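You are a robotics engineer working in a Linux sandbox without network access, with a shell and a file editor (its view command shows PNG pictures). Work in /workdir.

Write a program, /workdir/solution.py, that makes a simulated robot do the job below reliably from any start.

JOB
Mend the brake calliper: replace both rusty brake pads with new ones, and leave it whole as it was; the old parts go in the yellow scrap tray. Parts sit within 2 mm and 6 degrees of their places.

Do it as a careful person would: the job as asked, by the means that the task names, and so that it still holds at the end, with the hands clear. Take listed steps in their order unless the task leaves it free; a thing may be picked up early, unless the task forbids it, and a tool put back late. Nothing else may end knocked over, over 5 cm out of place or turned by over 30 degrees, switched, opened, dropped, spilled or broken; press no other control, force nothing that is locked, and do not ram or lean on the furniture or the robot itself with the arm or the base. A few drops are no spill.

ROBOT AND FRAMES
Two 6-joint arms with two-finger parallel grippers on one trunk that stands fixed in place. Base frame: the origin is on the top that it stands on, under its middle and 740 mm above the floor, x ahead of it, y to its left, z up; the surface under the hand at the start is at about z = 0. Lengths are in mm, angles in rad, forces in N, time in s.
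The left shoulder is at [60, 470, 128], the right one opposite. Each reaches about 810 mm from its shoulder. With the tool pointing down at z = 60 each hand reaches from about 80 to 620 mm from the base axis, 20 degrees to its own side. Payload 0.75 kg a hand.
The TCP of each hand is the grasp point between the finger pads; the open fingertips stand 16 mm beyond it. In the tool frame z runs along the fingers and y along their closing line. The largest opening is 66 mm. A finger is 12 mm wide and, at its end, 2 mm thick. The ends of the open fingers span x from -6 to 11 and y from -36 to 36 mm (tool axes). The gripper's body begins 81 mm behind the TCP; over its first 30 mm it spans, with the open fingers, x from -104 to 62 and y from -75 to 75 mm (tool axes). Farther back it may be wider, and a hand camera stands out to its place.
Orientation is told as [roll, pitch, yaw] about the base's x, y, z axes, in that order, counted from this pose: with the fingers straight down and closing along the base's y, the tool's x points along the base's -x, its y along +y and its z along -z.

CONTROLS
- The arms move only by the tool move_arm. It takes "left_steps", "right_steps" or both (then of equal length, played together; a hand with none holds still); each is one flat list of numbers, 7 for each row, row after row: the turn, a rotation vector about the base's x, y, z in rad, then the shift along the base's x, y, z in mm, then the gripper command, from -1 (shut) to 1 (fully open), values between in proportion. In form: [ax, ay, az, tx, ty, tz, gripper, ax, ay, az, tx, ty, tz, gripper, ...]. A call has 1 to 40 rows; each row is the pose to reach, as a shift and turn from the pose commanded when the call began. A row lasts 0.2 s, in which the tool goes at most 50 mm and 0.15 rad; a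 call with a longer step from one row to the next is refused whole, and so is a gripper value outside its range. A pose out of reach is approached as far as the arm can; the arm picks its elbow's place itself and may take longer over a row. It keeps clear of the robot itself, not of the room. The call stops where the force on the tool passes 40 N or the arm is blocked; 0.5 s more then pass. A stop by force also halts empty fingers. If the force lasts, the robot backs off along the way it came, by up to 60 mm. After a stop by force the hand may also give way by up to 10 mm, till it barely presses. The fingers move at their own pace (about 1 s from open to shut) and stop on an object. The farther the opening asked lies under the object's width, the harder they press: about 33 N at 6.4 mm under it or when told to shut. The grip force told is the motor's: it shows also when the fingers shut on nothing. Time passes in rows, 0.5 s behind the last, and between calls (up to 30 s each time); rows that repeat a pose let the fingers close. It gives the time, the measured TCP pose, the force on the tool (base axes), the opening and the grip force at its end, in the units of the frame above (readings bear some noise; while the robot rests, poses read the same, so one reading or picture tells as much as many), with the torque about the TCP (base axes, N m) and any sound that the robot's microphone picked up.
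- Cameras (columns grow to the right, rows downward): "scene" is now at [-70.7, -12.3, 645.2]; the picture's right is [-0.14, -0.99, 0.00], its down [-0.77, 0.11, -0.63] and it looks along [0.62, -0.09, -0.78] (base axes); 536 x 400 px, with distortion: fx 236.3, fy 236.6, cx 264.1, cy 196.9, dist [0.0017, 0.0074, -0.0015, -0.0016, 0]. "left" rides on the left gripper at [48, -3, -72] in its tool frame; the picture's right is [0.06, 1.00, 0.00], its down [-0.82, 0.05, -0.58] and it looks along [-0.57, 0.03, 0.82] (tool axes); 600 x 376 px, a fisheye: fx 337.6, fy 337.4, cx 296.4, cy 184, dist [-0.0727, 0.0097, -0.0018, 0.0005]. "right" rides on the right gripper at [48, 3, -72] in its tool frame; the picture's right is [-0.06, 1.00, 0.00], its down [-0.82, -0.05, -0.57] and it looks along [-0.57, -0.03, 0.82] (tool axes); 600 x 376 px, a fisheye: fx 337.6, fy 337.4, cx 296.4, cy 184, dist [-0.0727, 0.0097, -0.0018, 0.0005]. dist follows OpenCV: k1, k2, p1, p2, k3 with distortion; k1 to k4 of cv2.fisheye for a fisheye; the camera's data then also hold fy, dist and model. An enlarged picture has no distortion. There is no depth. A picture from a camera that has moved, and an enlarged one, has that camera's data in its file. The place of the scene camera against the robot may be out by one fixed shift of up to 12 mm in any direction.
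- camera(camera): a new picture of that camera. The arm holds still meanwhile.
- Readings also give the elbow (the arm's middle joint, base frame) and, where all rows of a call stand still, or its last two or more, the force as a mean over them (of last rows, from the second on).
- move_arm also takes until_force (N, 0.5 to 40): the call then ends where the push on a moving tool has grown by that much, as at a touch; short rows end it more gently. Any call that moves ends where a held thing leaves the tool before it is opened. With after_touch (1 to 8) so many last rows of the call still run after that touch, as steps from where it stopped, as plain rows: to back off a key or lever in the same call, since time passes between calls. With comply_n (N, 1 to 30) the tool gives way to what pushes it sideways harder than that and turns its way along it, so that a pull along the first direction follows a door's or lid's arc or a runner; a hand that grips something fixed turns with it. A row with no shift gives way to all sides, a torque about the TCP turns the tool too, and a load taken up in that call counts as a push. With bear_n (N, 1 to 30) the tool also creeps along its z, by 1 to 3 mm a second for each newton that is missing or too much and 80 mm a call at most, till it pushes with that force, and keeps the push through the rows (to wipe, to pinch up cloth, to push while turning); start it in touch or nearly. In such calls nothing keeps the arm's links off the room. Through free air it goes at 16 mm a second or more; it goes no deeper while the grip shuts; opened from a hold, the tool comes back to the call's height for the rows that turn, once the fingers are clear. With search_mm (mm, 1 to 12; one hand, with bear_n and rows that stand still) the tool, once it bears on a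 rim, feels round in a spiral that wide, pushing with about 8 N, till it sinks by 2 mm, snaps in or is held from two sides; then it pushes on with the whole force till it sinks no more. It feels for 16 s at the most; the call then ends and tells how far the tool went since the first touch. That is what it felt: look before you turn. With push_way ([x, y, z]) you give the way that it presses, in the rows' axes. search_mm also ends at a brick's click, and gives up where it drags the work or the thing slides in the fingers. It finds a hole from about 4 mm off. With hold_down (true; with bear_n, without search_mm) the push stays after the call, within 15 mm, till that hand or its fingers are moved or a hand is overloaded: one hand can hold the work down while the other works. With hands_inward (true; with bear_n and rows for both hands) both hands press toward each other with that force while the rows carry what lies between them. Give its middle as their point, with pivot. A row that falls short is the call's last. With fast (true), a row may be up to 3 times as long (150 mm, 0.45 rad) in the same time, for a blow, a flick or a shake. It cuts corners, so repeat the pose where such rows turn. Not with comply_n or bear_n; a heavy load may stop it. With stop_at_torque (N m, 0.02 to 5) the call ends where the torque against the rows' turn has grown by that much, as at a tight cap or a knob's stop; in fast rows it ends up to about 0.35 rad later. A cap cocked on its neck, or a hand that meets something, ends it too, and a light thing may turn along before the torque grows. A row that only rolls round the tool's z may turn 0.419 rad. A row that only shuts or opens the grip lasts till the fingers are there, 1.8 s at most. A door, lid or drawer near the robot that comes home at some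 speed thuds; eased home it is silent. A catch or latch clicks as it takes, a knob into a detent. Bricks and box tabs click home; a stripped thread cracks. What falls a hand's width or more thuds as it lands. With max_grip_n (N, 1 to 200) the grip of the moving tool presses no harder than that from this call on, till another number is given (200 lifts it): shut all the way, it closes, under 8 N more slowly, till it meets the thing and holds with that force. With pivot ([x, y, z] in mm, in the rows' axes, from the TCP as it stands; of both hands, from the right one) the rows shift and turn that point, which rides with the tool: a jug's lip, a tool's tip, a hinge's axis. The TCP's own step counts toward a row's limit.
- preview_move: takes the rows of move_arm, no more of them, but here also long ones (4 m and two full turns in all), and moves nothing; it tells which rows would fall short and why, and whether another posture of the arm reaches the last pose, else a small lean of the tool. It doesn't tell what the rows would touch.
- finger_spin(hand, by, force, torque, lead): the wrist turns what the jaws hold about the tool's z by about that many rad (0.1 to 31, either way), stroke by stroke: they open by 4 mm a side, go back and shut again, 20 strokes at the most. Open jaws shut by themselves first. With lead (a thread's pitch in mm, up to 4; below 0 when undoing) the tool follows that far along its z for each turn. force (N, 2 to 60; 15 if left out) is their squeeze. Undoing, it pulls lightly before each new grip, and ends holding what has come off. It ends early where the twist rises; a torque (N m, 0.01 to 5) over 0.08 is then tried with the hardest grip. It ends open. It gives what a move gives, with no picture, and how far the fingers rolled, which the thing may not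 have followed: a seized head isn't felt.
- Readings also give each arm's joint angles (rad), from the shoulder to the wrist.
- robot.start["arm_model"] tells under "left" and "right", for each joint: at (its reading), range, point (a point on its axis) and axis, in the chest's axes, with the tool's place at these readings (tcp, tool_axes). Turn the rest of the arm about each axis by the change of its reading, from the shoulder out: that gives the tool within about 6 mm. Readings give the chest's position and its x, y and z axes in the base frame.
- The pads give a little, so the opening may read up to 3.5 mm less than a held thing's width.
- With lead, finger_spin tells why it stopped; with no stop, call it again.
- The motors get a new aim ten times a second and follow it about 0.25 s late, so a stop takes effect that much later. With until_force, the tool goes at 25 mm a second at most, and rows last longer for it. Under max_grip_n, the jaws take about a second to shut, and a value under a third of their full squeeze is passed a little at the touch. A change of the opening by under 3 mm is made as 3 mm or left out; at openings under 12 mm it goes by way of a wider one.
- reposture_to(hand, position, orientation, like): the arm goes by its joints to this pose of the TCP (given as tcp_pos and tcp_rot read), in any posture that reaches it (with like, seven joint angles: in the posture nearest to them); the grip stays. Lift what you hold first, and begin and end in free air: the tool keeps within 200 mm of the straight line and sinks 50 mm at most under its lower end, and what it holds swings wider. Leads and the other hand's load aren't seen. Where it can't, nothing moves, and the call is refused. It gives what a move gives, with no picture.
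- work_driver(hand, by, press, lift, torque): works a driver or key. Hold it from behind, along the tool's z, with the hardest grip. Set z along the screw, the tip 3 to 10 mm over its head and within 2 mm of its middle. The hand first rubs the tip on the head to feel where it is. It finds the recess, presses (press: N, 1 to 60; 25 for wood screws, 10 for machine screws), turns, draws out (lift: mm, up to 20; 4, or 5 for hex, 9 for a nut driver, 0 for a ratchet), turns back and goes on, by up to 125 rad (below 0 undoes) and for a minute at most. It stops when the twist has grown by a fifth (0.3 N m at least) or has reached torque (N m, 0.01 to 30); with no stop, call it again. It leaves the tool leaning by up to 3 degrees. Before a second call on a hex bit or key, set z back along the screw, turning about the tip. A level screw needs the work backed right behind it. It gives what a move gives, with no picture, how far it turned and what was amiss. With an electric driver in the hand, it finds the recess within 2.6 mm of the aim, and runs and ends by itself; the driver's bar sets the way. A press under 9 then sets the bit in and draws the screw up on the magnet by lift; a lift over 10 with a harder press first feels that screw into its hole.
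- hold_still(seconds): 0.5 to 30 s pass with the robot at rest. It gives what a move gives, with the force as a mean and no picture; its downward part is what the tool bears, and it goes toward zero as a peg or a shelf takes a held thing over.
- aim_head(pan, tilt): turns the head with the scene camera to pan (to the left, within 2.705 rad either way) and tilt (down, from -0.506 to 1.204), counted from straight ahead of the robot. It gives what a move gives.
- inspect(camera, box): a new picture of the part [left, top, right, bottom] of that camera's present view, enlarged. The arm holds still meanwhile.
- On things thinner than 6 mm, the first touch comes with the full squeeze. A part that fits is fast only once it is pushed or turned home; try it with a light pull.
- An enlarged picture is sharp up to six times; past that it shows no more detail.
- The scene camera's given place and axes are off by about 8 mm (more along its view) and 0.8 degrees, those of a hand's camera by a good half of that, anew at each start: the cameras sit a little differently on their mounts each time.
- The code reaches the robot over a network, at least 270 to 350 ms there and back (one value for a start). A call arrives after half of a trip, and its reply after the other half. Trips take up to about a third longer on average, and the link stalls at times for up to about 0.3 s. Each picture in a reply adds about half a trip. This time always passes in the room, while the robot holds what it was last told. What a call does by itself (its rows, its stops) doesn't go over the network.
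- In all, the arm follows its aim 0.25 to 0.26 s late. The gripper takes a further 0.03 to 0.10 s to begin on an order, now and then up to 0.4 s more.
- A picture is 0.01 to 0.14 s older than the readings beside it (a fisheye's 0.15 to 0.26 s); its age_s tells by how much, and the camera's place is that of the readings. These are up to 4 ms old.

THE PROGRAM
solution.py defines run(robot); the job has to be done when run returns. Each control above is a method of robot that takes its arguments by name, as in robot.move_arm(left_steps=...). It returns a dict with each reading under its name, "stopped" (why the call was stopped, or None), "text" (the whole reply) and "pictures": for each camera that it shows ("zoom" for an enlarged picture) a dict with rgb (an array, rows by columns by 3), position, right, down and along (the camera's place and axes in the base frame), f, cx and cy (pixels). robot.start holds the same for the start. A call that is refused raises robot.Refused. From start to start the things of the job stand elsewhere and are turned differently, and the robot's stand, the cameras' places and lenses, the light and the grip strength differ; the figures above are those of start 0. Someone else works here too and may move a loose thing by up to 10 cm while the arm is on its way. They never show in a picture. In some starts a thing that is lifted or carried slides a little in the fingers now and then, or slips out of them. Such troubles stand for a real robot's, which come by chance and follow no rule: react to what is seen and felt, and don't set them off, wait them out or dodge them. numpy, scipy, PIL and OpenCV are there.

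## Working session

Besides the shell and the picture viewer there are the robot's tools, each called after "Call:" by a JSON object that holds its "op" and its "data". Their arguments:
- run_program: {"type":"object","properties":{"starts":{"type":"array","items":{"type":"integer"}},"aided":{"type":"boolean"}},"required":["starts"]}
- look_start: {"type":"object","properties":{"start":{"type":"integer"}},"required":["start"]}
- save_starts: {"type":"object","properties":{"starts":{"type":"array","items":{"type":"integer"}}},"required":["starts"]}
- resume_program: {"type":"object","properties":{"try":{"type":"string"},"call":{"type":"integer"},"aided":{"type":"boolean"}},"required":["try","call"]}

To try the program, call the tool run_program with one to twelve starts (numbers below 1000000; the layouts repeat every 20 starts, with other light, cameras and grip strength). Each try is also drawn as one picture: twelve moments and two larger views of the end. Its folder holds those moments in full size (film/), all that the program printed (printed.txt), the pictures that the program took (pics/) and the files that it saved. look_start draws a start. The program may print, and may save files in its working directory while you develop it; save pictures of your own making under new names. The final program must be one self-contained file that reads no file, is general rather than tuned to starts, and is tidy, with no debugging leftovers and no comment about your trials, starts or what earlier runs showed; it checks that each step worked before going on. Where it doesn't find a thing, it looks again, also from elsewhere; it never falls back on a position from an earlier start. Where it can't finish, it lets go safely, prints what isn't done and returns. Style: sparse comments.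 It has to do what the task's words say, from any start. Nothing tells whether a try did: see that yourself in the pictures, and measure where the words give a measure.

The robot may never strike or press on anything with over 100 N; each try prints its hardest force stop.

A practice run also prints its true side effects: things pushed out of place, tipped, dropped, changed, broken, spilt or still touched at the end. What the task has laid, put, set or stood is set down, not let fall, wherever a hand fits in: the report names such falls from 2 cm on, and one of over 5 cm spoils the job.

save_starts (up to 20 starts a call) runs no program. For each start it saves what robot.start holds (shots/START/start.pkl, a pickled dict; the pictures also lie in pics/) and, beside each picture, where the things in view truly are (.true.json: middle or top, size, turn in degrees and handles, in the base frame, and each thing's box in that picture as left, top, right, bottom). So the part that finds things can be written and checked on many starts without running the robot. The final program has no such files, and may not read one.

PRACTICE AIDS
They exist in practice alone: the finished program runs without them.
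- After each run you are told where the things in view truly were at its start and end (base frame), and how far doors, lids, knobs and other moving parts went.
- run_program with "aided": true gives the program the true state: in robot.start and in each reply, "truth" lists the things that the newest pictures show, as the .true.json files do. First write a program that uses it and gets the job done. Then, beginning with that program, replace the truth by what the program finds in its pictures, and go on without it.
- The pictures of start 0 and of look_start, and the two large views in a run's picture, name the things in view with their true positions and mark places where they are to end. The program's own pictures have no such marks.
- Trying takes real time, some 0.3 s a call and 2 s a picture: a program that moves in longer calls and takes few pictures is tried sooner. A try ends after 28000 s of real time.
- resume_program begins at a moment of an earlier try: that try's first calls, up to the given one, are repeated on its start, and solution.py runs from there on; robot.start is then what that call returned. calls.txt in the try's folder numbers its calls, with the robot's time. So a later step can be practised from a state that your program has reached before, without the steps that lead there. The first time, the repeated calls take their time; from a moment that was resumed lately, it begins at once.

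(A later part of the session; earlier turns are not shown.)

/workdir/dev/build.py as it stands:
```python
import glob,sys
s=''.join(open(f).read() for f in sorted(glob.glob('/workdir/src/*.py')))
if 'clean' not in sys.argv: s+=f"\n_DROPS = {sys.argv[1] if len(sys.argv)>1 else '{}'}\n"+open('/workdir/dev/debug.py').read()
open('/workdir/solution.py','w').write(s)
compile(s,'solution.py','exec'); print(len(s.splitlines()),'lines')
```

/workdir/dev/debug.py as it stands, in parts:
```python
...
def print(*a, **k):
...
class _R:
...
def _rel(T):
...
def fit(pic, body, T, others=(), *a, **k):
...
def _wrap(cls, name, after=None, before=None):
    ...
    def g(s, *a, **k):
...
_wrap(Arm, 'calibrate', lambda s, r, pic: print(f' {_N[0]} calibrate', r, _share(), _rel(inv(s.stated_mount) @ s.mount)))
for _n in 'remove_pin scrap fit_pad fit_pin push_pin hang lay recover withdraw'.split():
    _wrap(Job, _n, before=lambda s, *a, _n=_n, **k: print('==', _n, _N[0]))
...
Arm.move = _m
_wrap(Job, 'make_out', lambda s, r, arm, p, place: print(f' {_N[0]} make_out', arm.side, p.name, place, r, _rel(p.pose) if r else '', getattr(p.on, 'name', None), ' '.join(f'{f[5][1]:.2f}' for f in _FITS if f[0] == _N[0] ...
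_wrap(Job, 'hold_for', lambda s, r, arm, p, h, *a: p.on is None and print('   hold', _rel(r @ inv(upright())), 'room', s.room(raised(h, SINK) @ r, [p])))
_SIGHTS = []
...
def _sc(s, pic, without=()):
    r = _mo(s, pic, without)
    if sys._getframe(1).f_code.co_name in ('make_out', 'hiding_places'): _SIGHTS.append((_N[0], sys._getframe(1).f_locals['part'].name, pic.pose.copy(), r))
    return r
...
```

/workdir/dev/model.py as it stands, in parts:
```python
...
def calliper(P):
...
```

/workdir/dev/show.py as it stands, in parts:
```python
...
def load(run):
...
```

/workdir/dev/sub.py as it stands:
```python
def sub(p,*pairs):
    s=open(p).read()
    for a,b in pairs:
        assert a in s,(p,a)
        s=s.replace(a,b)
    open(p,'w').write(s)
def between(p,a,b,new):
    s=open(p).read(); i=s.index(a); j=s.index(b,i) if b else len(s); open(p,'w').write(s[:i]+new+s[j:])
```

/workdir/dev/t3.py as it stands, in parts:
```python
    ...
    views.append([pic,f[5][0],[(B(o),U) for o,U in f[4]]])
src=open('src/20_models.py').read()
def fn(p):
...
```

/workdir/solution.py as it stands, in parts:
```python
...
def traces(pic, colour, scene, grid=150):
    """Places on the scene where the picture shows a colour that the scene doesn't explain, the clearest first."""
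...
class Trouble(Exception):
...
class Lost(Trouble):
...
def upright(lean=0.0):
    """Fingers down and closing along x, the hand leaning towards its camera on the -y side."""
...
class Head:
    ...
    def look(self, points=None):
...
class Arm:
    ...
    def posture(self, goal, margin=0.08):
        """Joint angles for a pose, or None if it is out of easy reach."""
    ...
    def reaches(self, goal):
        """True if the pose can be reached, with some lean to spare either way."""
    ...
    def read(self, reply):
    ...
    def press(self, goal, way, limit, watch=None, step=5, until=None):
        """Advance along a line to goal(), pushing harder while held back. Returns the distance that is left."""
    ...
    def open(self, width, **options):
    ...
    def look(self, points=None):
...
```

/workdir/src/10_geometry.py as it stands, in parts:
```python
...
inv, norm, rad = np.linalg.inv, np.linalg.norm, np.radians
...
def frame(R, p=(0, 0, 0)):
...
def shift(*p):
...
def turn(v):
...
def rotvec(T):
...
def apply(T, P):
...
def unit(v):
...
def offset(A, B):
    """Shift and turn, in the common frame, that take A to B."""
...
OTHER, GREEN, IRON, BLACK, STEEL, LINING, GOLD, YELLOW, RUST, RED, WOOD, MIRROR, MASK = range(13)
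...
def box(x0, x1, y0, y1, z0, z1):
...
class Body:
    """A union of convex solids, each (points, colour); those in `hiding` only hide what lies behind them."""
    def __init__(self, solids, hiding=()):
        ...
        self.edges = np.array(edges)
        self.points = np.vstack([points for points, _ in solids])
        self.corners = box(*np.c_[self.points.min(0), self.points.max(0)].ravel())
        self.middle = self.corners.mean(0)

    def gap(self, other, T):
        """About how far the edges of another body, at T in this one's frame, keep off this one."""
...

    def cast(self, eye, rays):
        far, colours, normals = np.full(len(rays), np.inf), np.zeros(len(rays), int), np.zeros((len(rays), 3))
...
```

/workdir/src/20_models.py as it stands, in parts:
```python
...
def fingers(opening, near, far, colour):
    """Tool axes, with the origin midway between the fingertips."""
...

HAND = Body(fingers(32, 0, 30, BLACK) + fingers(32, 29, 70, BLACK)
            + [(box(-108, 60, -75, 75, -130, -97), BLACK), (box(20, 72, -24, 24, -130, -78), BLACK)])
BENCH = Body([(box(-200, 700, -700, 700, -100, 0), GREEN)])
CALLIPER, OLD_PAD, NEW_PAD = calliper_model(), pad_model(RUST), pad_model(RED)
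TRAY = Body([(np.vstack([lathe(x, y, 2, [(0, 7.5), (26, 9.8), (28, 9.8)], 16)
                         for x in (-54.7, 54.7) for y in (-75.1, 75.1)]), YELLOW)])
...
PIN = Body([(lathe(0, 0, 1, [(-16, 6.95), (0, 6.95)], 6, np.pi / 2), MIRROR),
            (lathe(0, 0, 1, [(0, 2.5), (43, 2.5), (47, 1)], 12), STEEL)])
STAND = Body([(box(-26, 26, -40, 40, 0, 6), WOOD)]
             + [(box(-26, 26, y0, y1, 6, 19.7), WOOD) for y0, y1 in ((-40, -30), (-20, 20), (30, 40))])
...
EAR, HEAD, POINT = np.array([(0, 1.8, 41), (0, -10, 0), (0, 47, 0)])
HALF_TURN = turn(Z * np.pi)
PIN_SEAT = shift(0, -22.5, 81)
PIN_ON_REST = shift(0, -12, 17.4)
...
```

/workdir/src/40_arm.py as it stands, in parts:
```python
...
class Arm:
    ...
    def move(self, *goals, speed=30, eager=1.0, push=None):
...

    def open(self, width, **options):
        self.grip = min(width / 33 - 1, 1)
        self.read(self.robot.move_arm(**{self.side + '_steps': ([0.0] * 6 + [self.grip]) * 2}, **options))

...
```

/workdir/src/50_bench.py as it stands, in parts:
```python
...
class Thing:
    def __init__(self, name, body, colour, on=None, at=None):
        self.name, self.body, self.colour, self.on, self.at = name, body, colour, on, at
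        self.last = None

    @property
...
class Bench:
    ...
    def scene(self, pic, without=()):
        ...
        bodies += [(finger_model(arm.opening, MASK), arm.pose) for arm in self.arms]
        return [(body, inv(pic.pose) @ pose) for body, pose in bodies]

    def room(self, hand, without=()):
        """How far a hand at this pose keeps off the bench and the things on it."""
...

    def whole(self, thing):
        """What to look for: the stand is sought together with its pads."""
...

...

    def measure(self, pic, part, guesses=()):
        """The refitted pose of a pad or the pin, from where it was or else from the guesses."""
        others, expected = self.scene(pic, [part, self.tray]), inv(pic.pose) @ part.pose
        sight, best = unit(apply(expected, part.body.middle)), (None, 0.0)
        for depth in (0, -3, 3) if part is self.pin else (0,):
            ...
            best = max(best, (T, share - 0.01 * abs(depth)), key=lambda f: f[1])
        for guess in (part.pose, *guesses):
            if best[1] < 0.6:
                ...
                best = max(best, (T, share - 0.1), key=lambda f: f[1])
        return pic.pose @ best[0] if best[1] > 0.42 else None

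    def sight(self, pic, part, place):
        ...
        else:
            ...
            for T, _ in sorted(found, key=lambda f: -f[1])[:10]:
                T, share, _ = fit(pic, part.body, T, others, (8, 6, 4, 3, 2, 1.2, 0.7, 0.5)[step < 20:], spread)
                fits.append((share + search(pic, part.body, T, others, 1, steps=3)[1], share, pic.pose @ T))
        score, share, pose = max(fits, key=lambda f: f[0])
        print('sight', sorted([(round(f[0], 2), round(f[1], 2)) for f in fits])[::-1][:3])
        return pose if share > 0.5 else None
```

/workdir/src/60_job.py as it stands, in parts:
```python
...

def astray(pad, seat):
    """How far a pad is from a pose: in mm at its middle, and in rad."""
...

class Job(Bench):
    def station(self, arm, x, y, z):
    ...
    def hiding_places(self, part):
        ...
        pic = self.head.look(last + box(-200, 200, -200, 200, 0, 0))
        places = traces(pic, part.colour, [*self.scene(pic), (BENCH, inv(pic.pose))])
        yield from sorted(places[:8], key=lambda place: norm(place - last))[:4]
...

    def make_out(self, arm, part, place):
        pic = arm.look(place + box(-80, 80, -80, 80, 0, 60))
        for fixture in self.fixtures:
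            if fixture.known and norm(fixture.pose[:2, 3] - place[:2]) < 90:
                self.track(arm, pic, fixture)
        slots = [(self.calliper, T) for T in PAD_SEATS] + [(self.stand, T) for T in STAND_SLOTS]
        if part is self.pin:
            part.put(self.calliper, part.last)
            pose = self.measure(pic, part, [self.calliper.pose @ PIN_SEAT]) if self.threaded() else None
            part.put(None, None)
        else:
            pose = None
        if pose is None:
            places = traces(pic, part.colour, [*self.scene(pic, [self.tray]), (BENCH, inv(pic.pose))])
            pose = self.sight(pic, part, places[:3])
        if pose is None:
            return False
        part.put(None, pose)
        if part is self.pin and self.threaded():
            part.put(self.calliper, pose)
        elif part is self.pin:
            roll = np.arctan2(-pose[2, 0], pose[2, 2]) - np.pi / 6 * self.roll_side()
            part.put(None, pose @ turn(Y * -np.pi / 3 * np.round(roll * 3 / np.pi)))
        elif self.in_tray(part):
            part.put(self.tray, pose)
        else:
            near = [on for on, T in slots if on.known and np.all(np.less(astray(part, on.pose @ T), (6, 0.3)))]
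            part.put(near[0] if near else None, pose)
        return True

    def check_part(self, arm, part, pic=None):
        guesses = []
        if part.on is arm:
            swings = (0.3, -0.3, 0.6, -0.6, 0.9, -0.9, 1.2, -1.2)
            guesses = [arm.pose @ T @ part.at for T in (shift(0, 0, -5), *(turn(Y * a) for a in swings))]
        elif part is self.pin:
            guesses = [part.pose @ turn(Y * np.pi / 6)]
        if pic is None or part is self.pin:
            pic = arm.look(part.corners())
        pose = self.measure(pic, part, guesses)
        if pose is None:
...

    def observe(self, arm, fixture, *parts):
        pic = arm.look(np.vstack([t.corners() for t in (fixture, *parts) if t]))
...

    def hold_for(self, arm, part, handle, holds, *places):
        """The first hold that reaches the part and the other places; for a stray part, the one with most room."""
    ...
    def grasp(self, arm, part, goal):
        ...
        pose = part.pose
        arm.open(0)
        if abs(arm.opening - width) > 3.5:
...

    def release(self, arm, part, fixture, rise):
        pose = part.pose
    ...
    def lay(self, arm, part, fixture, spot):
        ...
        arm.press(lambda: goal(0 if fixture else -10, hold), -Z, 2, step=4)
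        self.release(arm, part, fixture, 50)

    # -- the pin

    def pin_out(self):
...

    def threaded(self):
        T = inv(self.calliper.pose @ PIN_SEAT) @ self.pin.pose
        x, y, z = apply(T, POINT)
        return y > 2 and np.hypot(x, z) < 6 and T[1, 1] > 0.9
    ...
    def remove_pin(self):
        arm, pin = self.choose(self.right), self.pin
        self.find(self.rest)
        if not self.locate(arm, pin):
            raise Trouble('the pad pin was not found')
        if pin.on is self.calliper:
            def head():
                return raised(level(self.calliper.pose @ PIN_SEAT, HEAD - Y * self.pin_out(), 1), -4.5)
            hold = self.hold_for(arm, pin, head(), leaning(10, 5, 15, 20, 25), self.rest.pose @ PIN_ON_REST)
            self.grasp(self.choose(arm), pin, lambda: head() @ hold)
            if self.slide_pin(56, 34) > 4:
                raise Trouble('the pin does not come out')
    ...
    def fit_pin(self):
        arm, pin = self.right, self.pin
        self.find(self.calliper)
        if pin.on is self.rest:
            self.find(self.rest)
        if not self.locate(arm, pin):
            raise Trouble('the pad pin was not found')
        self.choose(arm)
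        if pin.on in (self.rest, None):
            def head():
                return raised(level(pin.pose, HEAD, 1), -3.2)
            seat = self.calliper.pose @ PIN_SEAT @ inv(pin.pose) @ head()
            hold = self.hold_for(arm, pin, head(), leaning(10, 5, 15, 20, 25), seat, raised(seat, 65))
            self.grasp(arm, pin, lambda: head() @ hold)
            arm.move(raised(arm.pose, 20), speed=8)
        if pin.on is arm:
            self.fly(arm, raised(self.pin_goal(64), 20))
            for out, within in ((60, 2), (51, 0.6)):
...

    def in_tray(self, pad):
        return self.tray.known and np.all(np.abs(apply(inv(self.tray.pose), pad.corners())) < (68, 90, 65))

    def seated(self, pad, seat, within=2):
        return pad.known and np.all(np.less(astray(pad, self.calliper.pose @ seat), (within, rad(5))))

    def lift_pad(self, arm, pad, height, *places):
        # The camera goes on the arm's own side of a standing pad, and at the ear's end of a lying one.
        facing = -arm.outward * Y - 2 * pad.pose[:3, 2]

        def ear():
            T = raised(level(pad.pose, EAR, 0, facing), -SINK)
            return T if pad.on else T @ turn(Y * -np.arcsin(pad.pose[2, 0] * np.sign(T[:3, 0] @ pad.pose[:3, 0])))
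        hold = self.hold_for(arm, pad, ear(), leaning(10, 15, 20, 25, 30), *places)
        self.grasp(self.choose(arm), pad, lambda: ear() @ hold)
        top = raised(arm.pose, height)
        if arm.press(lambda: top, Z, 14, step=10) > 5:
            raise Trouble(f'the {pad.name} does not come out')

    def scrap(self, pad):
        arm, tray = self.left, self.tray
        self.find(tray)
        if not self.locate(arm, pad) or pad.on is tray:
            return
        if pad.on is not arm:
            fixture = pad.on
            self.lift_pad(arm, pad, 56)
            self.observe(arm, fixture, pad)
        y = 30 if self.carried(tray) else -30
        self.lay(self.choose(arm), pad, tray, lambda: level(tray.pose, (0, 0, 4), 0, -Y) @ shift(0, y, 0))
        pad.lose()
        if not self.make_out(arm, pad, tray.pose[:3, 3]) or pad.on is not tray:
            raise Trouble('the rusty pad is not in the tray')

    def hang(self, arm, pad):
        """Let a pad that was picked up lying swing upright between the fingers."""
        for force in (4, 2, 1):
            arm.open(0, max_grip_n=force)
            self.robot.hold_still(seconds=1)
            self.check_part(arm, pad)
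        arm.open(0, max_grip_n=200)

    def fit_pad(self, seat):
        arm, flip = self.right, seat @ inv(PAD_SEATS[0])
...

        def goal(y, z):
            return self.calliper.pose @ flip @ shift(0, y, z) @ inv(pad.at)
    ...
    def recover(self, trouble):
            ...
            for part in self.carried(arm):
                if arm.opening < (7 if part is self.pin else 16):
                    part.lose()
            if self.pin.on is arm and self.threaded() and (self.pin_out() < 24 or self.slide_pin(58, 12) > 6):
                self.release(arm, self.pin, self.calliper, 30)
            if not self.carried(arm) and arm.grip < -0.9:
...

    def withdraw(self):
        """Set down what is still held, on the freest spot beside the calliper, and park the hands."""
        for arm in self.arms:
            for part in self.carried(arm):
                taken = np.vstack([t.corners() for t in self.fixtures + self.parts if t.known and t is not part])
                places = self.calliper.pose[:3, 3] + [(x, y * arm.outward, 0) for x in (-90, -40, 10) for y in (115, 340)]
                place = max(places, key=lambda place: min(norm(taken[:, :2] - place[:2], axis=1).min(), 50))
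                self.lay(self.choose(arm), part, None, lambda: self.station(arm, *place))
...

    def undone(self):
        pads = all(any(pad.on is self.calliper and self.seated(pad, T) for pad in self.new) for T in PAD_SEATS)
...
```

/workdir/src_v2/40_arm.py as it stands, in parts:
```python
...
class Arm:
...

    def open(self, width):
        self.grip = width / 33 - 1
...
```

View /tmp/m.png

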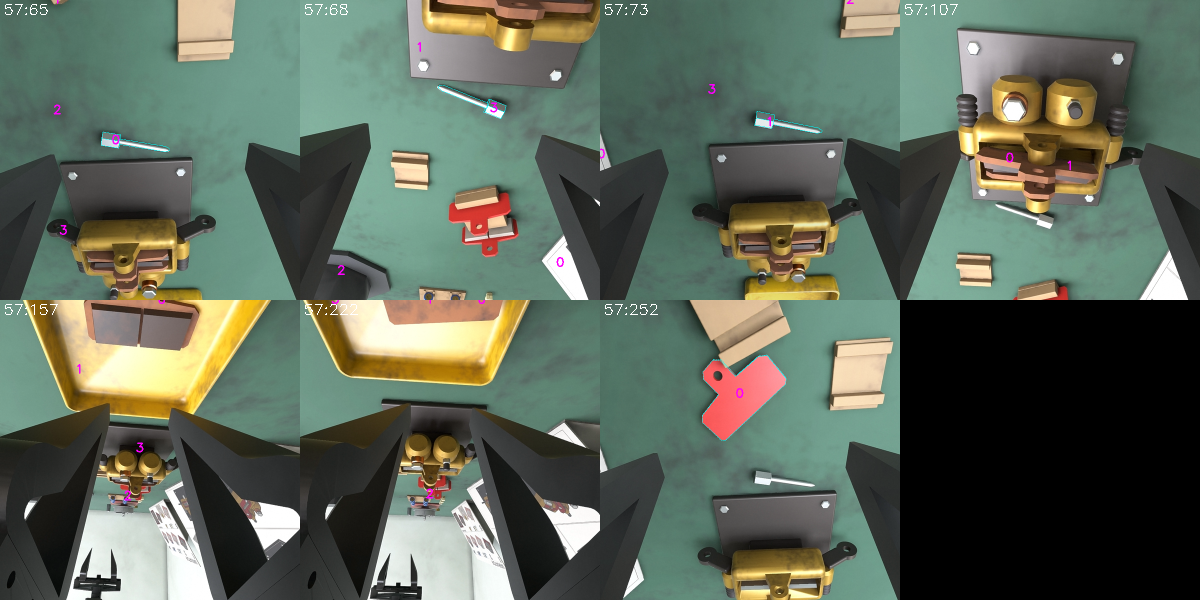

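```bash
cd /workdir && python3 - <<'E'
import sys; sys.path.insert(0,'dev')
from sub import *
between('src/10_geometry.py','    def gap(self','    def cast(self','''    def gap(self, P):
        """About how far the nearest of the points keeps off the body."""
        return min((P @ planes[:, :3].T + planes[:, 3]).max(1).min() for planes, *_ in self.solids)

''')
sub('src/10_geometry.py',("        self.points = np.vstack([points for points, _ in solids])\n","        self.points = np.linspace(self.edges[:, :3], self.edges[:, 3:6], 12).reshape(-1, 3)\n"))
between('src/20_models.py','HAND = Body(','CALLIPER, OLD_PAD','''def hand_model(opening):
    return Body(fingers(opening, 0, 30, BLACK) + fingers(opening, 29, 70, BLACK)
                + [(box(-108, 60, -75, 75, -130, -97), BLACK), (box(20, 72, -24, 24, -130, -78), BLACK)])


BENCH = Body([(box(-200, 700, -700, 700, -100, 0), GREEN)])
''')
sub('src/20_models.py',("HALF_TURN =","""# Where a part can be gripped, the proper place first: point, closing axis and width.
PAD_GRIPS = [(EAR, X, 20), ((22, 1.8, 15), Z, 28), ((-22, 1.8, 15), Z, 28)]
PIN_GRIPS = [(HEAD, X, 12), ((0, 12, 0), X, 5), ((0, 25, 0), X, 5)]
HALF_TURN ="""))
between('src/50_bench.py','    def room(self','    def whole(','''    def obstacles(self, part):
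        return [(t.body, t.pose) for t in self.fixtures + self.parts if t.known and t is not part]

    def room(self, hand, pose, part):
        """How far a hand model keeps off the bench and all on it but the part."""
        return min(min(body.gap(apply(inv(T) @ pose, hand.points)), hand.gap(apply(inv(pose) @ T, body.points[::5])))
                   for body, T in [(BENCH, np.eye(4)), *self.obstacles(part)])

''')
sub('src/50_bench.py',("        self.last = None\n","        self.last, self.tried = None, []\n"),
("        print('sight', sorted([(round(f[0], 2), round(f[1], 2)) for f in fits])[::-1][:3])\n",""),
("pose if share > 0.5 else None","pose if share > 0.42 and score > 0.7 else None"),
("[:10]:\n                T, share, _ = fit(pic, part.body, T, others, (8, 6, 4, 3, 2, 1.2, 0.7, 0.5)[step < 20:], spread)","[:16]:\n                T, share, _ = fit(pic, part.body, T, others, (8, 6, 4, 3, 2, 1.2, 0.7, 0.5), spread)"),
("        return pic.pose @ best[0] if best[1] > 0.42 else None\n","""        still = part is not self.pin and norm(offset(expected, best[0])[:3]) < 2
        return pic.pose @ best[0] if best[1] > (0.32 if still else 0.42) else None
"""),
("unit(apply(expected, part.body.middle)), (None, 0.0)","unit(apply(expected, part.body.middle)), (expected, 0.0)"))
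p='src/60_job.py'
sub(p,("traces(pic, part.colour, [*self.scene(pic), (BENCH, inv(pic.pose))])","traces(pic, part.colour, self.scene(pic))"))
between(p,'    def make_out(','    def observe(','''    def make_out(self, arm, part, place):
        pic, pose = arm.look(place + box(-70, 70, -70, 70, 0, 60)), None
        for fixture in self.fixtures:
            if fixture.known and norm(fixture.pose[:2, 3] - place[:2]) < 90:
                self.track(arm, pic, fixture)
        if part is self.pin and self.threaded(part.last):
            pose = self.measure(pic, part, part.last, [self.calliper.pose @ PIN_SEAT])
        pose = self.sight(pic, part, place) if pose is None else pose
        if pose is not None:
            part.put(self.support(part, pose), pose)
        return part.known

    def support(self, part, pose):
        """The fixture in which a part at this pose sits, if any."""
        if part is self.pin:
            return self.calliper if self.threaded(pose) else None
        if self.tray.known and np.all(np.abs(apply(inv(self.tray.pose) @ pose, part.body.points)) < (68, 90, 65)):
            return self.tray
        for fixture, slots in ((self.calliper, PAD_SEATS), (self.stand, STAND_SLOTS)):
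            if fixture.known and any(near(pose, fixture.pose @ slot, 6, 0.3) for slot in slots):
                return fixture
        return None

    def check_part(self, arm, part, pic=None):
        pin, guesses = part is self.pin, []
        if pin:
            guesses += [part.pose @ turn(Y * np.pi / 6)]
        if part.on is arm:
            swings = (0.3, -0.3, 0.6, -0.6, 0.9, -0.9, 1.2, -1.2, 1.5, -1.5)
            guesses += [arm.pose @ T @ part.at for T in (shift(0, 0, -5), *(turn(Y * a) for a in swings))]
        if pic is None or pin:
            pic = arm.look(part.corners())
        pose = self.measure(pic, part, part.pose, guesses)
        if pose is None:
            raise Lost(part)
        if pin and self.threaded(part.pose):
            # Depth is poorly seen on the head alone, but the holes let the pin only slide and roll.
            eye, axis = pic.pose[:3, 3], part.pose[:3, 1]
            ways = np.c_[axis, eye - apply(pose, HEAD)]
            slid = np.linalg.lstsq(ways, eye - apply(part.pose, HEAD), rcond=None)[0][0]
            pose = part.pose @ shift(0, slid, 0) @ turn(Y * rotvec(inv(part.pose) @ pose)[1])
        if pin and part.on is not self.calliper:
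            # The head looks the same every sixth of a turn.
            up = (-arm.pose[:3, 2] if part.on is arm else Z) @ pose[:3, :3]
            roll = np.arctan2(-up[0], up[2]) - np.pi / 12 * self.roll_side()
            pose = pose @ turn(Y * -np.pi / 3 * np.round(roll * 3 / np.pi))
        part.put(part.on, pose)

''')
sub('src/50_bench.py',("def measure(self, pic, part, guesses=()):","def measure(self, pic, part, pose, guesses):"),
("inv(pic.pose) @ part.pose\n        sight","inv(pic.pose) @ pose\n        sight"),("for guess in (part.pose, *guesses):","for guess in (pose, *guesses):"))
between(p,'def astray(','class Job','''def near(A, B, distance, angle):
    """Compares two poses of a pad at its middle."""
    error = offset(A @ shift(NEW_PAD.middle), B @ shift(NEW_PAD.middle))
    return norm(error[:3]) < distance and norm(error[3:]) < angle


''')
between(p,'    def hold_for(','    def release(','''    def grasp(self, arm, part, goal, width):
        fixture = part.on
        arm.grip = (width + (13 if fixture else 10)) / 33 - 1
        self.fly(self.choose(arm), raised(goal(), 50))
        self.line_up(arm, lambda: raised(goal(), 50), fixture, part, within=6)
        self.line_up(arm, lambda: raised(goal(), 22), fixture, part, within=1.5, speed=10)
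        self.line_up(arm, lambda: raised(goal(), 0 if fixture else 2 * SINK), fixture, part, speed=5)
        if not fixture:
            arm.press(goal, -Z, 3, step=3)
        pose = part.pose
        arm.open(0, max_grip_n=200)
        if abs(arm.opening - width) > max(3, width / 4):
            raise Trouble(f'the {part.name} was not gripped')
        part.put(arm, pose)
        self.observe(arm, fixture, part)

    def lift(self, arm, part, height):
        top = raised(arm.pose, height)
        if arm.press(lambda: top, Z, 14, step=10) > 5:
            raise Trouble(f'the {part.name} does not come out')

''')
sub(p,("    # -- the pin\n",'''    # -- parts that have fallen

    def free_spot(self, arm, part):
        places = self.calliper.pose[:3, 3] * (1, 1, 0) + [(x, y * arm.outward, 0) for y in range(0, 340, 30)
                                                          for x in range(20, -150, -30)]
        spots = [self.station(arm, *place) for place in places if place[0] > 100]
        spots = [T for T in spots if all(arm.reaches(raised(T, 30) @ hold) for hold in leaning(0, 20))]
        return max(spots, key=lambda spot: min(55, *(body.gap(apply(inv(T) @ spot, [5 * Z]))
                                                     for body, T in self.obstacles(part))))

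    def lay_aside(self, arm, part):
        spot = self.free_spot(arm, part)
        self.lay(self.choose(arm), part, None, lambda: spot)

    def pick_up(self, arm, part):
        """Take a stray part, by its ear or head if the fingers have room there."""
        def goal(grip, side, hold):
            pose, (point, across, _) = part.pose, grips[grip]
            x = side * unit(np.cross(pose[:3, 1], Z) if part is self.pin else pose[:3, :3] @ across)
            y = unit(np.cross(Z, x))
            return frame(np.c_[x, y, np.cross(x, y)], apply(pose, point)) @ hold

        def merit(option):
            grip, T = option[0], goal(*option)
            beyond = apply(T, hands[grip].points)[:, 0].max() - back
            room = min(self.room(hands[grip], raised(T, height), part) for height in (3, 20))
            return min(room, 1.5) - (grip > 0) - 1.2 * part.tried.count(grip) - 0.03 * max(beyond, 0)

        grips, sides = (PIN_GRIPS, [1]) if part is self.pin else (PAD_GRIPS, [1, -1])
        hands = [hand_model(width + 10) for *_, width in grips]
        back = max(t.corners()[:, 0].max() for t in self.fixtures if t.known) + 70
        holds = [turn(Z * yaw) @ hold for yaw in (0, -0.2, 0.2) for hold in leaning(0, 12, -12, 25, -25)]
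        options = [(grip, side, hold) for grip in range(len(grips)) for hold in holds for side in sides]
        options = [option for option in options if goal(*option)[2, 2] < -0.75
                   and all(arm.reaches(raised(goal(*option), height)) for height in (0, 60))]
        if not options:
            raise Trouble(f'the {part.name} is out of reach')
        option = max(options, key=merit)
        part.tried.append(option[0])
        self.grasp(arm, part, lambda: raised(goal(*option), -SINK), grips[option[0]][2])
        part.tried.clear()
        self.lift(arm, part, 56)

    def hang(self, arm, pad, seat):
        """Let a pad swing upright between the fingers, low over the bench, the hand leaning as the seat needs."""
        over = level(seat, EAR, 0) @ turn(Z * np.pi * ((upright() @ pad.at)[0, 0] < 0))
        hold = reachable(arm, [over, raised(over, 65)], leaning(10, 15, 20, 25, 30, 0, -10, -20, -30))[0]
        self.fly(arm, raised(self.free_spot(arm, pad), 55) @ hold)
        for force in (4, 2, 1):
            arm.open(0, max_grip_n=force)
            self.robot.hold_still(seconds=1)
            self.check_part(arm, pad)
        arm.open(0, max_grip_n=200)
        self.check_part(arm, pad)

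    def retrieve(self, arm, part, seat):
        """See that a part sits in a fixture, or else is held so that it can be brought to its seat."""
        def by_handle():
            return norm(apply(part.at, HEAD if part is self.pin else EAR)) < 12

        def fit_to_go():
            hand = self.calliper.pose @ seat @ inv(part.at)
            return by_handle() and hand[2, 2] < -0.7 and arm.posture(hand, 0.02) is not None

        for _ in range(4):
            if part.on is arm and part is not self.pin and by_handle() and not fit_to_go():
                self.hang(arm, part, self.calliper.pose @ seat)
            if part.on is arm and not fit_to_go():
                self.lay_aside(arm, part)
            if not self.locate(arm, part):
                raise Trouble(f'the {part.name} was not found')
            if part.on:
                return
            self.pick_up(arm, part)
        raise Trouble(f'the {part.name} could not be picked up')

    # -- the pin
'''),
("""    def threaded(self):
        T = inv(self.calliper.pose @ PIN_SEAT) @ self.pin.pose
""","""    def threaded(self, pose):
        T = inv(self.calliper.pose @ PIN_SEAT) @ pose
"""),
("""            hold = self.hold_for(arm, pin, head(), leaning(10, 5, 15, 20, 25), self.rest.pose @ PIN_ON_REST)
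            self.grasp(self.choose(arm), pin, lambda: head() @ hold)
""","""            places = head(), raised(head(), 65), self.rest.pose @ PIN_ON_REST
            hold = reachable(arm, places, leaning(10, 5, 15, 20, 25))[0]
            self.grasp(arm, pin, lambda: head() @ hold, 12)
"""),
("""        self.find(self.calliper)
        if pin.on is self.rest:
            self.find(self.rest)
        if not self.locate(arm, pin):
            raise Trouble('the pad pin was not found')
        self.choose(arm)
        if pin.on in (self.rest, None):
""","""        self.find(self.rest)
        self.retrieve(self.choose(arm), pin, PIN_SEAT)
        if pin.on is self.rest:
"""),
("""            hold = self.hold_for(arm, pin, head(), leaning(10, 5, 15, 20, 25), seat, raised(seat, 65))
            self.grasp(arm, pin, lambda: head() @ hold)
""","""            hold = reachable(arm, [seat, raised(seat, 65), head()], leaning(10, 5, 15, 20, 25))[0]
            self.grasp(arm, pin, lambda: head() @ hold, 12)
"""),
("            self.fly(arm, raised(self.pin_goal(64), 20))","            self.fly(self.choose(arm), raised(self.pin_goal(64), 20))"),
("arm.opening < (7 if part is self.pin else 16)","arm.opening < 2"),
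("self.pin.on is arm and self.threaded() and (self.pin_out() < 24 or self.slide_pin(58, 12) > 6):\n                self.release(arm, self.pin, self.calliper, 30)",
 "self.pin.on is arm and self.threaded(self.pin.pose):\n                if self.pin_out() < 24 or self.slide_pin(58, 12) > 6:\n                    self.release(arm, self.pin, self.calliper, 30)"))
between(p,'    def in_tray(','        def goal(y, z):','''    def seated(self, pad, seat, within=2):
        return pad.known and near(pad.pose, self.calliper.pose @ seat, within, rad(5))

    def draw_pad(self, arm, pad, *places):
        def ear():
            return raised(level(pad.pose, EAR, 0, -arm.outward * Y), -SINK)
        fixture = pad.on
        hold = reachable(arm, [ear(), raised(ear(), 65), *places], leaning(10, 15, 20, 25, 30))[0]
        self.grasp(arm, pad, lambda: ear() @ hold, 20)
        self.lift(arm, pad, 25 if fixture is self.stand else 56)
        self.observe(arm, fixture, pad)

    def scrap(self, pad):
        arm, tray = self.left, self.tray
        self.find(tray)
        if not self.locate(arm, pad) or pad.on is tray:
            return
        if pad.on is None:
            self.pick_up(arm, pad)
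        elif pad.on is not arm:
            self.draw_pad(arm, pad)
        taken = [apply(other.pose, other.body.middle)[1] for other in self.carried(tray)]
        y = 30 if taken and taken[0] > tray.pose[1, 3] else -30
        self.lay(self.choose(arm), pad, tray, lambda: level(tray.pose, (0, 0, 4), 0, -Y) @ shift(0, y, 0))
        pad.lose()
        if self.locate(arm, pad) and pad.on is not tray:
            raise Trouble('the rusty pad is not in the tray')

    def fit_pad(self, seat):
        arm, flip = self.right, seat @ inv(PAD_SEATS[0])
        self.find(self.stand)
        done = [pad for pad in self.new if pad.on is self.calliper and any(self.seated(pad, T) for T in PAD_SEATS)]
        if any(self.seated(pad, seat) for pad in done):
            return
        pad = max((pad for pad in self.new if pad not in done),
                  key=lambda pad: pad.pose[:3, 1] @ flip[:3, 1] if pad.on is self.stand else 2 + (pad.on is arm))
        self.retrieve(arm, pad, seat)
        if pad.on is not arm:
            over = self.calliper.pose @ seat @ inv(pad.pose) @ level(pad.pose, EAR, 0, Y)
            self.draw_pad(arm, pad, raised(level(over, (0, 0, 0), 0, Y), 61))
            self.retrieve(arm, pad, seat)

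''')
sub(p,("""            over = self.calliper.pose @ seat @ inv(pad.pose) @ level(pad.pose, EAR, 0, Y)
            self.draw_pad(arm, pad, raised(level(over, (0, 0, 0), 0, Y), 61))
""","""            self.draw_pad(arm, pad, raised(level(self.calliper.pose @ seat, EAR, 0, Y), 61))
"""))
between(p,'    def withdraw(','    def undone(','''    def withdraw(self):
        for arm in self.arms:
            for part in self.carried(arm):
                self.lay_aside(arm, part)
            self.park(arm)

''')
between('dev/debug.py',"_wrap(Job, 'hold_for'","_SIGHTS","_wrap(Job, 'grasp', before=lambda s, arm, p, goal, w: p.on is None and print('   stray grasp', w, _rel(goal() @ inv(upright())), 'room', round(s.room(hand_model(w + 10), raised(goal(), SINK + 3), p), 1)))\n")
sub('dev/debug.py',("hang lay recover","hang lay pick_up recover"),("in ('make_out', 'hiding_places')","in ('sight', 'hiding_places')"),
("""' '.join(f'{f[5][1]:.2f}' for f in _FITS if f[0] == _N[0] and f[1] == 'sight')""","""sorted([round(float(f[5][1]), 2) for f in _FITS if f[0] == _N[0] and f[1] == 'sight'])[-2:]"""))
E
python3 dev/build.py "{'new pad':(1,),'rusty pad':(1,),'pad pin':(1,)}"; grep -n "threaded()" src/*.py; python3 - <<'E'
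import ast,builtins
src=open('/workdir/solution.py').read(); g={}; exec(src,g)
import symtable
def walk(t):
    for s in t.get_symbols():
        if s.is_global() and s.is_referenced() and s.get_name() not in g and not hasattr(builtins,s.get_name()): print('undefined',s.get_name(),t.get_name())
    for c in t.get_children(): walk(c)
walk(symtable.symtable(src,'s','exec'))
print([len(g[n].points) for n in 'CALLIPER TRAY PIN STAND NEW_PAD'.split()])
E
```

```text
1419 lines
undefined x top
undefined y top
undefined y0 top
undefined y1 top
undefined T top
[19344, 1200, 936, 576, 864]
```

Call:
{"op": "run_program", "data": {"starts": [57]}}

```text
start 57: the program ran to its end; ended at 1010 s after 664 calls; force stops 0; side effects: none; picture: runs/018_start57/film.png
truly, at the start (base frame, mm): new brake pad middle [310.0, -196.0, 31.0], turned 114.0 degrees; new brake pad middle [329.0, -239.0, 31.0], turned -66.0 degrees; pad pin middle [295.0, 23.0, 81.0], turned -90.0 degrees; rusty brake pad middle [295.0, 36.0, 66.0], turned 90.0 degrees; rusty brake pad middle [295.0, 24.0, 66.0], turned -90.0 degrees; yellow scrap tray top [275.0, 250.0, 4.0], turned -90.0 degrees; pad stand middle [319.0, -218.0, 10.0], turned -66.0 degrees; pin rest middle [225.0, -156.0, 7.0], turned -90.0 degrees; leaflet middle [549.0, -134.0, 133.0], turned -95.0 degrees; scrap tray middle [275.0, 250.0, 14.0], turned -90.0 degrees; slide guide middle [373.0, -500.0, 9.0], turned 0.0 degrees; roller weight middle [304.0, -516.0, 16.0], turned -180.0 degrees; roller weight middle [246.0, -516.0, 16.0], turned 0.0 degrees; roller weight middle [304.0, -560.0, 16.0], turned -180.0 degrees; slide guide middle [373.0, -550.0, 9.0], turned 0.0 degrees; roller weight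 middle [246.0, -560.0, 16.0], turned 0.0 degrees
truly, at the end (base frame, mm): new brake pad middle [163.0, -63.0, 4.0], turned 1.0 degrees; new brake pad middle [332.0, -258.0, 31.0], turned -77.0 degrees; pad pin middle [301.0, -171.0, 5.0], turned -43.0 degrees; rusty brake pad middle [275.0, 263.0, 8.0], turned 87.0 degrees; rusty brake pad middle [274.0, 224.0, 10.0], turned -90.0 degrees; yellow scrap tray top [275.0, 250.0, 4.0], turned -90.0 degrees; roller weight middle [246.0, -516.0, 16.0], turned 0.0 degrees; roller weight middle [304.0, -516.0, 16.0], turned -180.0 degrees; roller weight middle [246.0, -560.0, 16.0], turned 0.0 degrees; roller weight middle [304.0, -560.0, 16.0], turned -180.0 degrees; roller board middle [275.0, -560.0, 4.0], turned -90.0 degrees; slide guide middle [373.0, -500.0, 9.0], turned 0.0 degrees; scrap tray middle [275.0, 250.0, 14.0], turned -90.0 degrees; roller weight middle [246.0, -604.0, 16.0], turned 0.0 degrees; roller weight middle [304.0, -604.0, 16.0], turned -180.0 degrees; slide guide middle [373.0, -550.0, 9.0], turned 0.0 degrees
!! forced drop pad pin 65 0.53 [ 270.3 -115.3  144.5]
   TROUBLE 65 the held thing left the tool 
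!! forced drop rusty pad 98 -0.07 [300.7  33.2 143.6]
   TROUBLE 98 the held thing left the tool 
!! forced drop new pad 210 0.31 [ 312.5 -123.9  138. ]
   TROUBLE 210 the held thing left the tool 
   TROUBLE 398 the new pad could not be picked up 
   TROUBLE 428 the new pad is not where it was 0.40 0.38
   STOPPED 556 move_arm stopped in row 2 (right hand): the held thing left the tool; the commanded pose is now the measured one
   TROUBLE 558 the new pad is not where it was 0.01 0.04 0.05 0.00 0.04 0.00 0.02 0.00 0.15 0.06 0.28 0.08
   TROUBLE 620 the new pad is not where it was 0.35 0.43
   STOPPED 655 move_arm stopped in row 1 (right hand): the held thing left the tool; the commanded pose is now the measured one
   TROUBLE 655 stopped in row 1 (right hand): the held thing left the tool; the commanded pose is now the measured one 
   TROUBLE 655 stopped in row 1 (right hand): the held thing left the tool; the commanded pose is now the measured one 
Gave up: stopped in row 1 (right hand): the held thing left the tool; the commanded pose is now the measured one
   TROUBLE 658 the new pad is not where it was 0.26 0.33 0.27 0.23 0.23 0.26 0.34 0.37 0.01 0.31 0.16 0.36
Not done: new pads into the calliper, pin back home
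calls 664 pictures 150
```

```bash
cd /workdir && awk '/forced drop new/{f=1} f' runs/018_start57/log.txt | grep -E "^==|make_out|TROUBLE|stray|STOPPED|in hand" | cut -c1-190 | sed -E 's/new pad ([0-9.]+ )+at/np/' | head -48; grep -n max_grip runs/018_start57/calls.txt | head -0; python3 - <<'E'
import pickle
D=pickle.load(open('runs/018_start57/log.pkl','rb'))
print([(i+1,k['max_grip_n'],r['right_grip_width'],r['right_grip_force']) for i,(n,k,r) in enumerate(D['log']) if k.get('max_grip_n',200)<200][:12])
E
```

```text
   TROUBLE 210 the held thing left the tool 
== recover 210
== fit_pad 214
 216 make_out right new pad [ 313.6 -125.2    0. ] True [ 328.4 -119.8    8. ] [  -0.5  111.3 -141.4] None [0.97, 0.97]
== pick_up 216
   stray grasp 20 [ 328.6 -160.1   11.9] [  -0.4   -0.  -179.8] room 8.4
   234 np [44.5 92.   8.8] [-20.7 -98.5 125.8] in hand [ -0.  -41.9  -4.9] [-76.1   0.5  -0.4]
== hang 241
   246 np [-95.5 167.8  35.7] [-66.5  14.5 -20.3] in hand [  0.  -36.6 -18.8] [-56.6   0.2   0.1]
   249 np [-95.5 167.8  35.7] [-66.5  14.5 -20.3] in hand [  0.  -36.6 -18.8] [-56.5   0.2   0.1]
   252 np [-92.9 172.6  23.9] [-49.3  10.8 -21.9] in hand [  0.  -28.6 -29. ] [-38.8   0.2   0.1]
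   254 np [-93.  172.8  22.5] [-48.7  10.7 -22. ] in hand [  0.2 -28.3 -29.5] [-38.2   0.2   0.1]
== lay 254
   257 np [-87.6 183.9  72.3] [-47.7  10.4 -22.3] in hand [  0.2 -28.2 -29.8] [-38.2   0.1   0.1]
   260 np [-88.1 181.7  18.8] [-47.9  10.4 -22.2] in hand [  0.1 -28.1 -29.5] [-38.3   0.1   0. ]
== pick_up 268
   stray grasp 20 [169.5 -56.3  15.9] [ 0.   0.3 -0.1] room 22.8
   287 np [-90.8 174.6  10.5] [-87.2  19.2 -19.2] in hand [ -0.3 -41.5   6.5] [-88.5   0.7  -0.6]
== hang 294
   298 np [-90.3 174.7  36.4] [-53.4  11.6 -22.1] in hand [ -0.2 -30.8 -23.9] [-44.5   0.2   0. ]
   301 np [-90.4 174.6  36.5] [-53.4  11.7 -22.1] in hand [ -0.2 -30.9 -23.8] [-44.5   0.3   0.1]
   304 np [-90.6 173.8  36.4] [-53.6  11.7 -22. ] in hand [  0.1 -31.1 -24.2] [-44.5   0.2   0.1]
   306 np [-90.5 174.1  36.7] [-53.6  11.8 -22.1] in hand [ -0.1 -30.9 -24.1] [-44.5   0.3   0.1]
== lay 306
   308 np [-87.9 184.1  72. ] [-53.8  11.8 -21.6] in hand [ -0.  -30.7 -24. ] [-44.4   0.3   0.1]
   311 np [-88.5 182.8  19.8] [-53.6  11.4 -21.9] in hand [  0.3 -31.  -24.5] [-44.5   0.3   0.1]
== pick_up 318
   stray grasp 20 [171.  -51.5  24.1] [ 0.   0.2 -0.3] room 31.1
   338 np [-87.1 182.   10.4] [-87.2  19.1 -19.2] in hand [  0.1 -40.3   5.8] [-88.6   0.3  -0.3]
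== hang 345
   349 np [-91.  169.7  66.4] [-92.5  20.2 -17.8] in hand [  0.2 -40.7   2.5] [-84.3   0.5   0.4]
   352 np [-91.  169.7  66.2] [-92.3  20.1 -17.9] in hand [  0.2 -40.8   2.4] [-84.1   0.5   0.4]
   355 np [-90.5 172.4  45.4] [-64.3  13.9 -21.2] in hand [  0.2 -34.8 -17.6] [-55.6   0.1   0.1]
   357 np [-90.  173.4  44. ] [-63.1  13.6 -21.5] in hand [  0.2 -34.1 -18.8] [-54.5   0.2  -0. ]
== lay 357
   359 np [-85.3 181.8  77.5] [-63.2  13.6 -21.4] in hand [ -0.  -34.2 -18. ] [-54.5   0.2  -0. ]
   361 np [-87.9 183.1  23.5] [-63.6  13.4 -21. ] in hand [  0.1 -33.8 -18.6] [-54.5   0.2   0. ]
== pick_up 369
   stray grasp 20 [169.1 -48.3  18.1] [-0.   0.2  0.1] room 25.1
   391 np [-88.1 182.8  10.5] [-87.3  18.8 -18.9] in hand [ -0.1 -39.8   4.6] [-88.7   0.1  -0.2]
   TROUBLE 398 the new pad could not be picked up 
== recover 398
== fit_pad 401
== hang 401
   405 np [-92.  168.6  71.2] [-95.2  20.4 -18. ] in hand [  0.1 -39.7   3.7] [-87.4   0.4   0. ]
   408 np [-92.  168.6  71.2] [-95.1  20.5 -18. ] in hand [  0.1 -39.7   3.6] [-87.3   0.4   0. ]
   411 np [-91.  170.9  46.9] [-64.   13.7 -21.2] in hand [  0.3 -33.5 -18.8] [-55.7   0.3   0.1]
   413 np [-91.8 170.5  45.4] [-62.   13.4 -21.2] in hand [  0.  -32.7 -20.1] [-53.4   0.3   0.2]
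[(244, 4, 20.0, 4.2), (247, 2, 20.0, 4.5), (250, 1, 20.0, 3.3), (296, 4, 20.0, 3.9), (299, 2, 20.0, 4.2), (302, 1, 20.0, 3.8), (347, 4, 20.0, 4.5), (350, 2, 20.0, 5.1), (353, 1, 20.0, 3.7), (403, 4, 20.0, 4.1), (406, 2, 20.0, 4.8), (409, 1, 20.0, 3.5)]
```

```bash
cd /workdir && python3 dev/log.py 018_start57 552 556 | cut -c1-200; python3 dev/log.py 018_start57 652 655 | cut -c1-200; grep -E "^ +(54[0-9]|55[0-5]|64[0-9]|65[0-4]) new pad" runs/018_start57/log.txt | cut -c1-170; python3 dev/show.py 018_start57 4 0.5 428,620,234,257
```

```text
552 r 6 cmd [-0.4  0.1 10. ] [0.1 0.  0.1] -1.0 tcp [164.7, -42.7, 77.4] F [2.0, -0.6, -4.9] M [0.13, 0.03, -0.04] w 19.6 t 830.0  
553 r 6 cmd [ 1.3 -0.7 10.1] [-0.   0.   0.2] -1.0 tcp [165.0, -42.1, 86.3] F [0.2, 0.8, -5.1] M [0.13, 0.04, -0.06] w 19.6 t 832.1  
554 r 1 cmd [-0.6 -2.1 -3.9] [-1.   0.3 -0.3] -1.0 tcp [164.2, -42.9, 87.4] F [0.7, 1.7, -3.3] M [0.11, -0.1, -0.03] w 19.6 t 833.1  
555 r 2 cmd [ -1.9 -13.4 -19.5] [-10.2  -0.1   0.8] -1.0 tcp [164.0, -57.3, 74.8] F [-1.9, -8.0, -1.8] M [0.13, 0.06, 0.05] w 19.6 t 834.9  
556 r 2 cmd [0. 0. 0.] [0. 0. 0.] -1.0 tcp [164.0, -56.1, 75.4] F [0.9, 3.5, 0.4] M [-0.12, -0.02, -0.03] w 0.0 t 836.7  stopped in row 2 (right hand): the held thing left the tool; the commanded pose
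652 r 24 cmd [-28.6  -3.9   3.3] [ -5.2   0.4 -89.8] -1.0 tcp [154.4, -81.7, 93.4] F [0.1, 0.8, 1.6] M [-0.08, -0.02, 0.15] w 28.0 t 989.5  
653 inspect {'camera': 'right', 'box': [142, 83, 352, 293]} 
654 r 4 cmd [ -0.3  -2.6 -63. ] [ 1.   0.9 -0.8] -1.0 tcp [152.6, -84.3, 30.2] F [-0.1, 1.8, 2.3] M [-0.08, -0.03, -0.03] w 28.4 t 991.8  
655 r 1 cmd [2.5 3.5 9.5] [ 1.  -0.3  0.3] -1.0 tcp [152.2, -84.1, 29.4] F [0.3, 3.2, 0.9] M [-0.11, -0.03, -0.05] w 0.0 t 993.0  stopped in row 1 (right hand): the held thing left the tool; the comma
   541 new pad 0.99 at [169.8 -87.7   9.8] [-88.4   0.3   0.1]
   547 new pad 0.97 at [-87.1 182.9  10.5] [-87.2  19.2 -19.2] in hand [ -0.1 -42.2   0.5] [-89.    0.3  -0.3]
   644 new pad 0.99 at [-91.4 175.7  10.5] [-88.4  17.7 -18.4] in hand [-14.8  21.7   5.1] [-69.9  68.2 -69.1]
   653 new pad 0.99 at [-99.1 215.9  80.5] [-58.5  84.1 -88. ] in hand [-14.5  22.1   4.4] [-69.9  68.4 -69.1]
```

View /tmp/m.png

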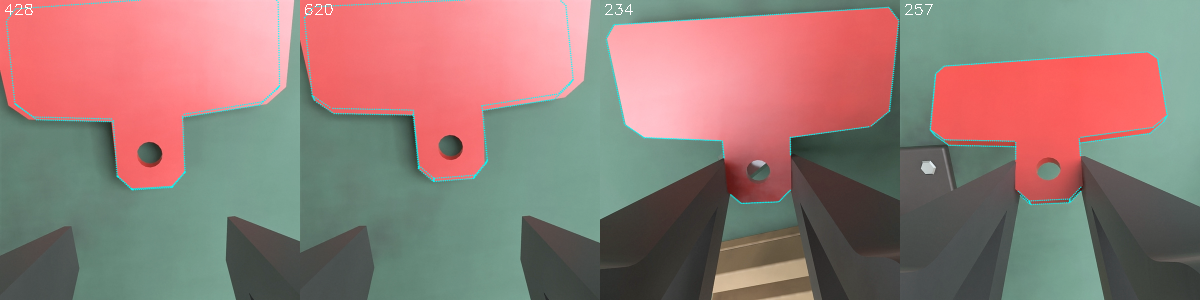

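```bash
cd /workdir && python3 - <<'E'
import sys; sys.path.insert(0,'dev')
from sub import *
p='src/60_job.py'
between(p,'    def hang(','    def retrieve(','''    def straighten(self, arm, pad, seat):
        """Swing a pad upright between the fingers by wiping its lower edge up the calliper's side."""
        def hold_at(flipped):
            over = level(self.calliper.pose @ seat, EAR, 0, -Y if flipped else Y)
            return reachable(arm, [over, raised(over, 61)], leaning(10, 15, 20, 25, 30, 0, -10, -20, -30))[0]

        def goal(swing, gap, height):
            T = hold @ turn(Y * swing) @ pad.at
            edge = apply(T, pad.body.points)[:, 1].max()
            return self.calliper.pose @ shift(-T[0, 3], -26 - gap - edge, height - T[2, 3]) @ hold

        hold, up = hold_at(False), hold_at((upright() @ pad.at)[0, 0] * seat[0, 0] < 0)[2, :3]
        for stage in range(6):
            swing, height = np.arctan2(np.cross(pad.at[:3, 2], up)[1], pad.at[:3, 2] @ up), 40 + 3 * stage
            if swing < 0.1:
                break
            if not stage:
                self.fly(arm, goal(0, 15, 80))
                for gap, lift, within in ((15, 40, 4), (5, 0, 1)):
                    self.line_up(arm, lambda: goal(0, gap, height + lift), self.calliper, pad, within=within, speed=10)
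            swing = min(swing, 0.45)
            arm.move(*(goal(swing * k / 3, -1.5, height + k) for k in range(4)), speed=2)
            pad.at = turn(Y * swing) @ pad.at
            self.observe(arm, self.calliper, pad)
        arm.move(shift(-Y * 8) @ arm.pose, shift(0, -12, 50) @ arm.pose, speed=8)

''')
sub(p,("self.hang(arm, part, self.calliper.pose @ seat)","self.straighten(arm, part, seat)"),
("arm.open(0, max_grip_n=200)","arm.open(0)"),
("        self.release(arm, part, fixture, 50)\n","        self.release(arm, part, fixture, 50)\n        part.lose()\n"),
("        pad.lose()\n        if self.locate","        if self.locate"),
("        grips, sides = (PIN_GRIPS, [1]) if part is self.pin else (PAD_GRIPS, [1, -1])\n",
 "        def feasible(option):\n            T = goal(*option)\n            return T[2, 2] < -0.75 and T[:3, 0] @ end > -0.45 and all(arm.reaches(raised(T, h)) for h in (0, 60))\n\n"
 "        # The hand's camera has to be at the end that has the head or the ear.\n        grips, end = (PIN_GRIPS, -part.pose[:3, 1]) if part is self.pin else (PAD_GRIPS, part.pose[:3, 2])\n"),
("leaning(0, 12, -12, 25, -25)","leaning(12, 0, 25, -12)"),
("""for hold in holds for side in sides]
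        options = [option for option in options if goal(*option)[2, 2] < -0.75
                   and all(arm.reaches(raised(goal(*option), height)) for height in (0, 60))]
""","""for hold in holds for side in (1, -1)]
        options = list(filter(feasible, options))
"""))
sub('src/40_arm.py',("def open(self, width, **options):","def open(self, width):"),("* 2}, **options))","* 2}))"))
sub('dev/debug.py',("hang lay","straighten lay"))
E
cat > dev/t28.py <<'E'
from S import *
D=pickle.load(open('runs/014_start57/log.pkl','rb'))
class R: start=D['start']
Arm.calibrate=lambda s,p:True
a=Arm(R,'right')
for c in [(245,-70),(295,-20),(295,30),(145,-70),(245,30),(195,-70),(245,80),(345,30),(345,-70),(245,-20)]:
    out=[]
    for f in (0,1):
        over=shift(*c,81)@turn(Z*np.pi*f)
        out.append([l for l in (10,15,20,25,30,0,-10,-20,-30) if all(a.reaches(T@upright(rad(l))) for T in (over,raised(over,61)))])
    q=a.posture(over@upright(),-1)
    print(c,out,None if q is None else np.degrees(q[5]).round())
E
python3 dev/t28.py
```

```text
(245, -70) [[10, 15, 20, 25, 30, 0, -10, -20], [10, 15, 20, 25, 0, -10, -20, -30]] 155.0
(295, -20) [[10, 15, 20, 25, 30, 0, -10], [10, 0, -10, -20, -30]] 152.0
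(295, 30) [[10, 15, 20, 25, 30], [-10, -20, -30]] 155.0
(145, -70) [[10, 15, 20, 25, 30, 0, -10, -20], [10, 15, 20, 25, 30, 0, -10, -20, -30]] 168.0
(245, 30) [[10, 15, 20, 25, 30, 0], [0, -10, -20, -30]] 160.0
(195, -70) [[10, 15, 20, 25, 30, 0, -10, -20], [10, 15, 20, 25, 0, -10, -20, -30]] 161.0
(245, 80) [[15, 20, 25, 30], [-10, -20, -30]] 161.0
(345, 30) [[15, 20, 25, 30], [-10, -20, -30]] 150.0
(345, -70) [[10, 15, 20, 25, 30, 0, -10], [10, 15, 0, -10, -20, -30]] 144.0
(245, -20) [[10, 15, 20, 25, 30, 0, -10], [10, 15, 0, -10, -20, -30]] 157.0
```

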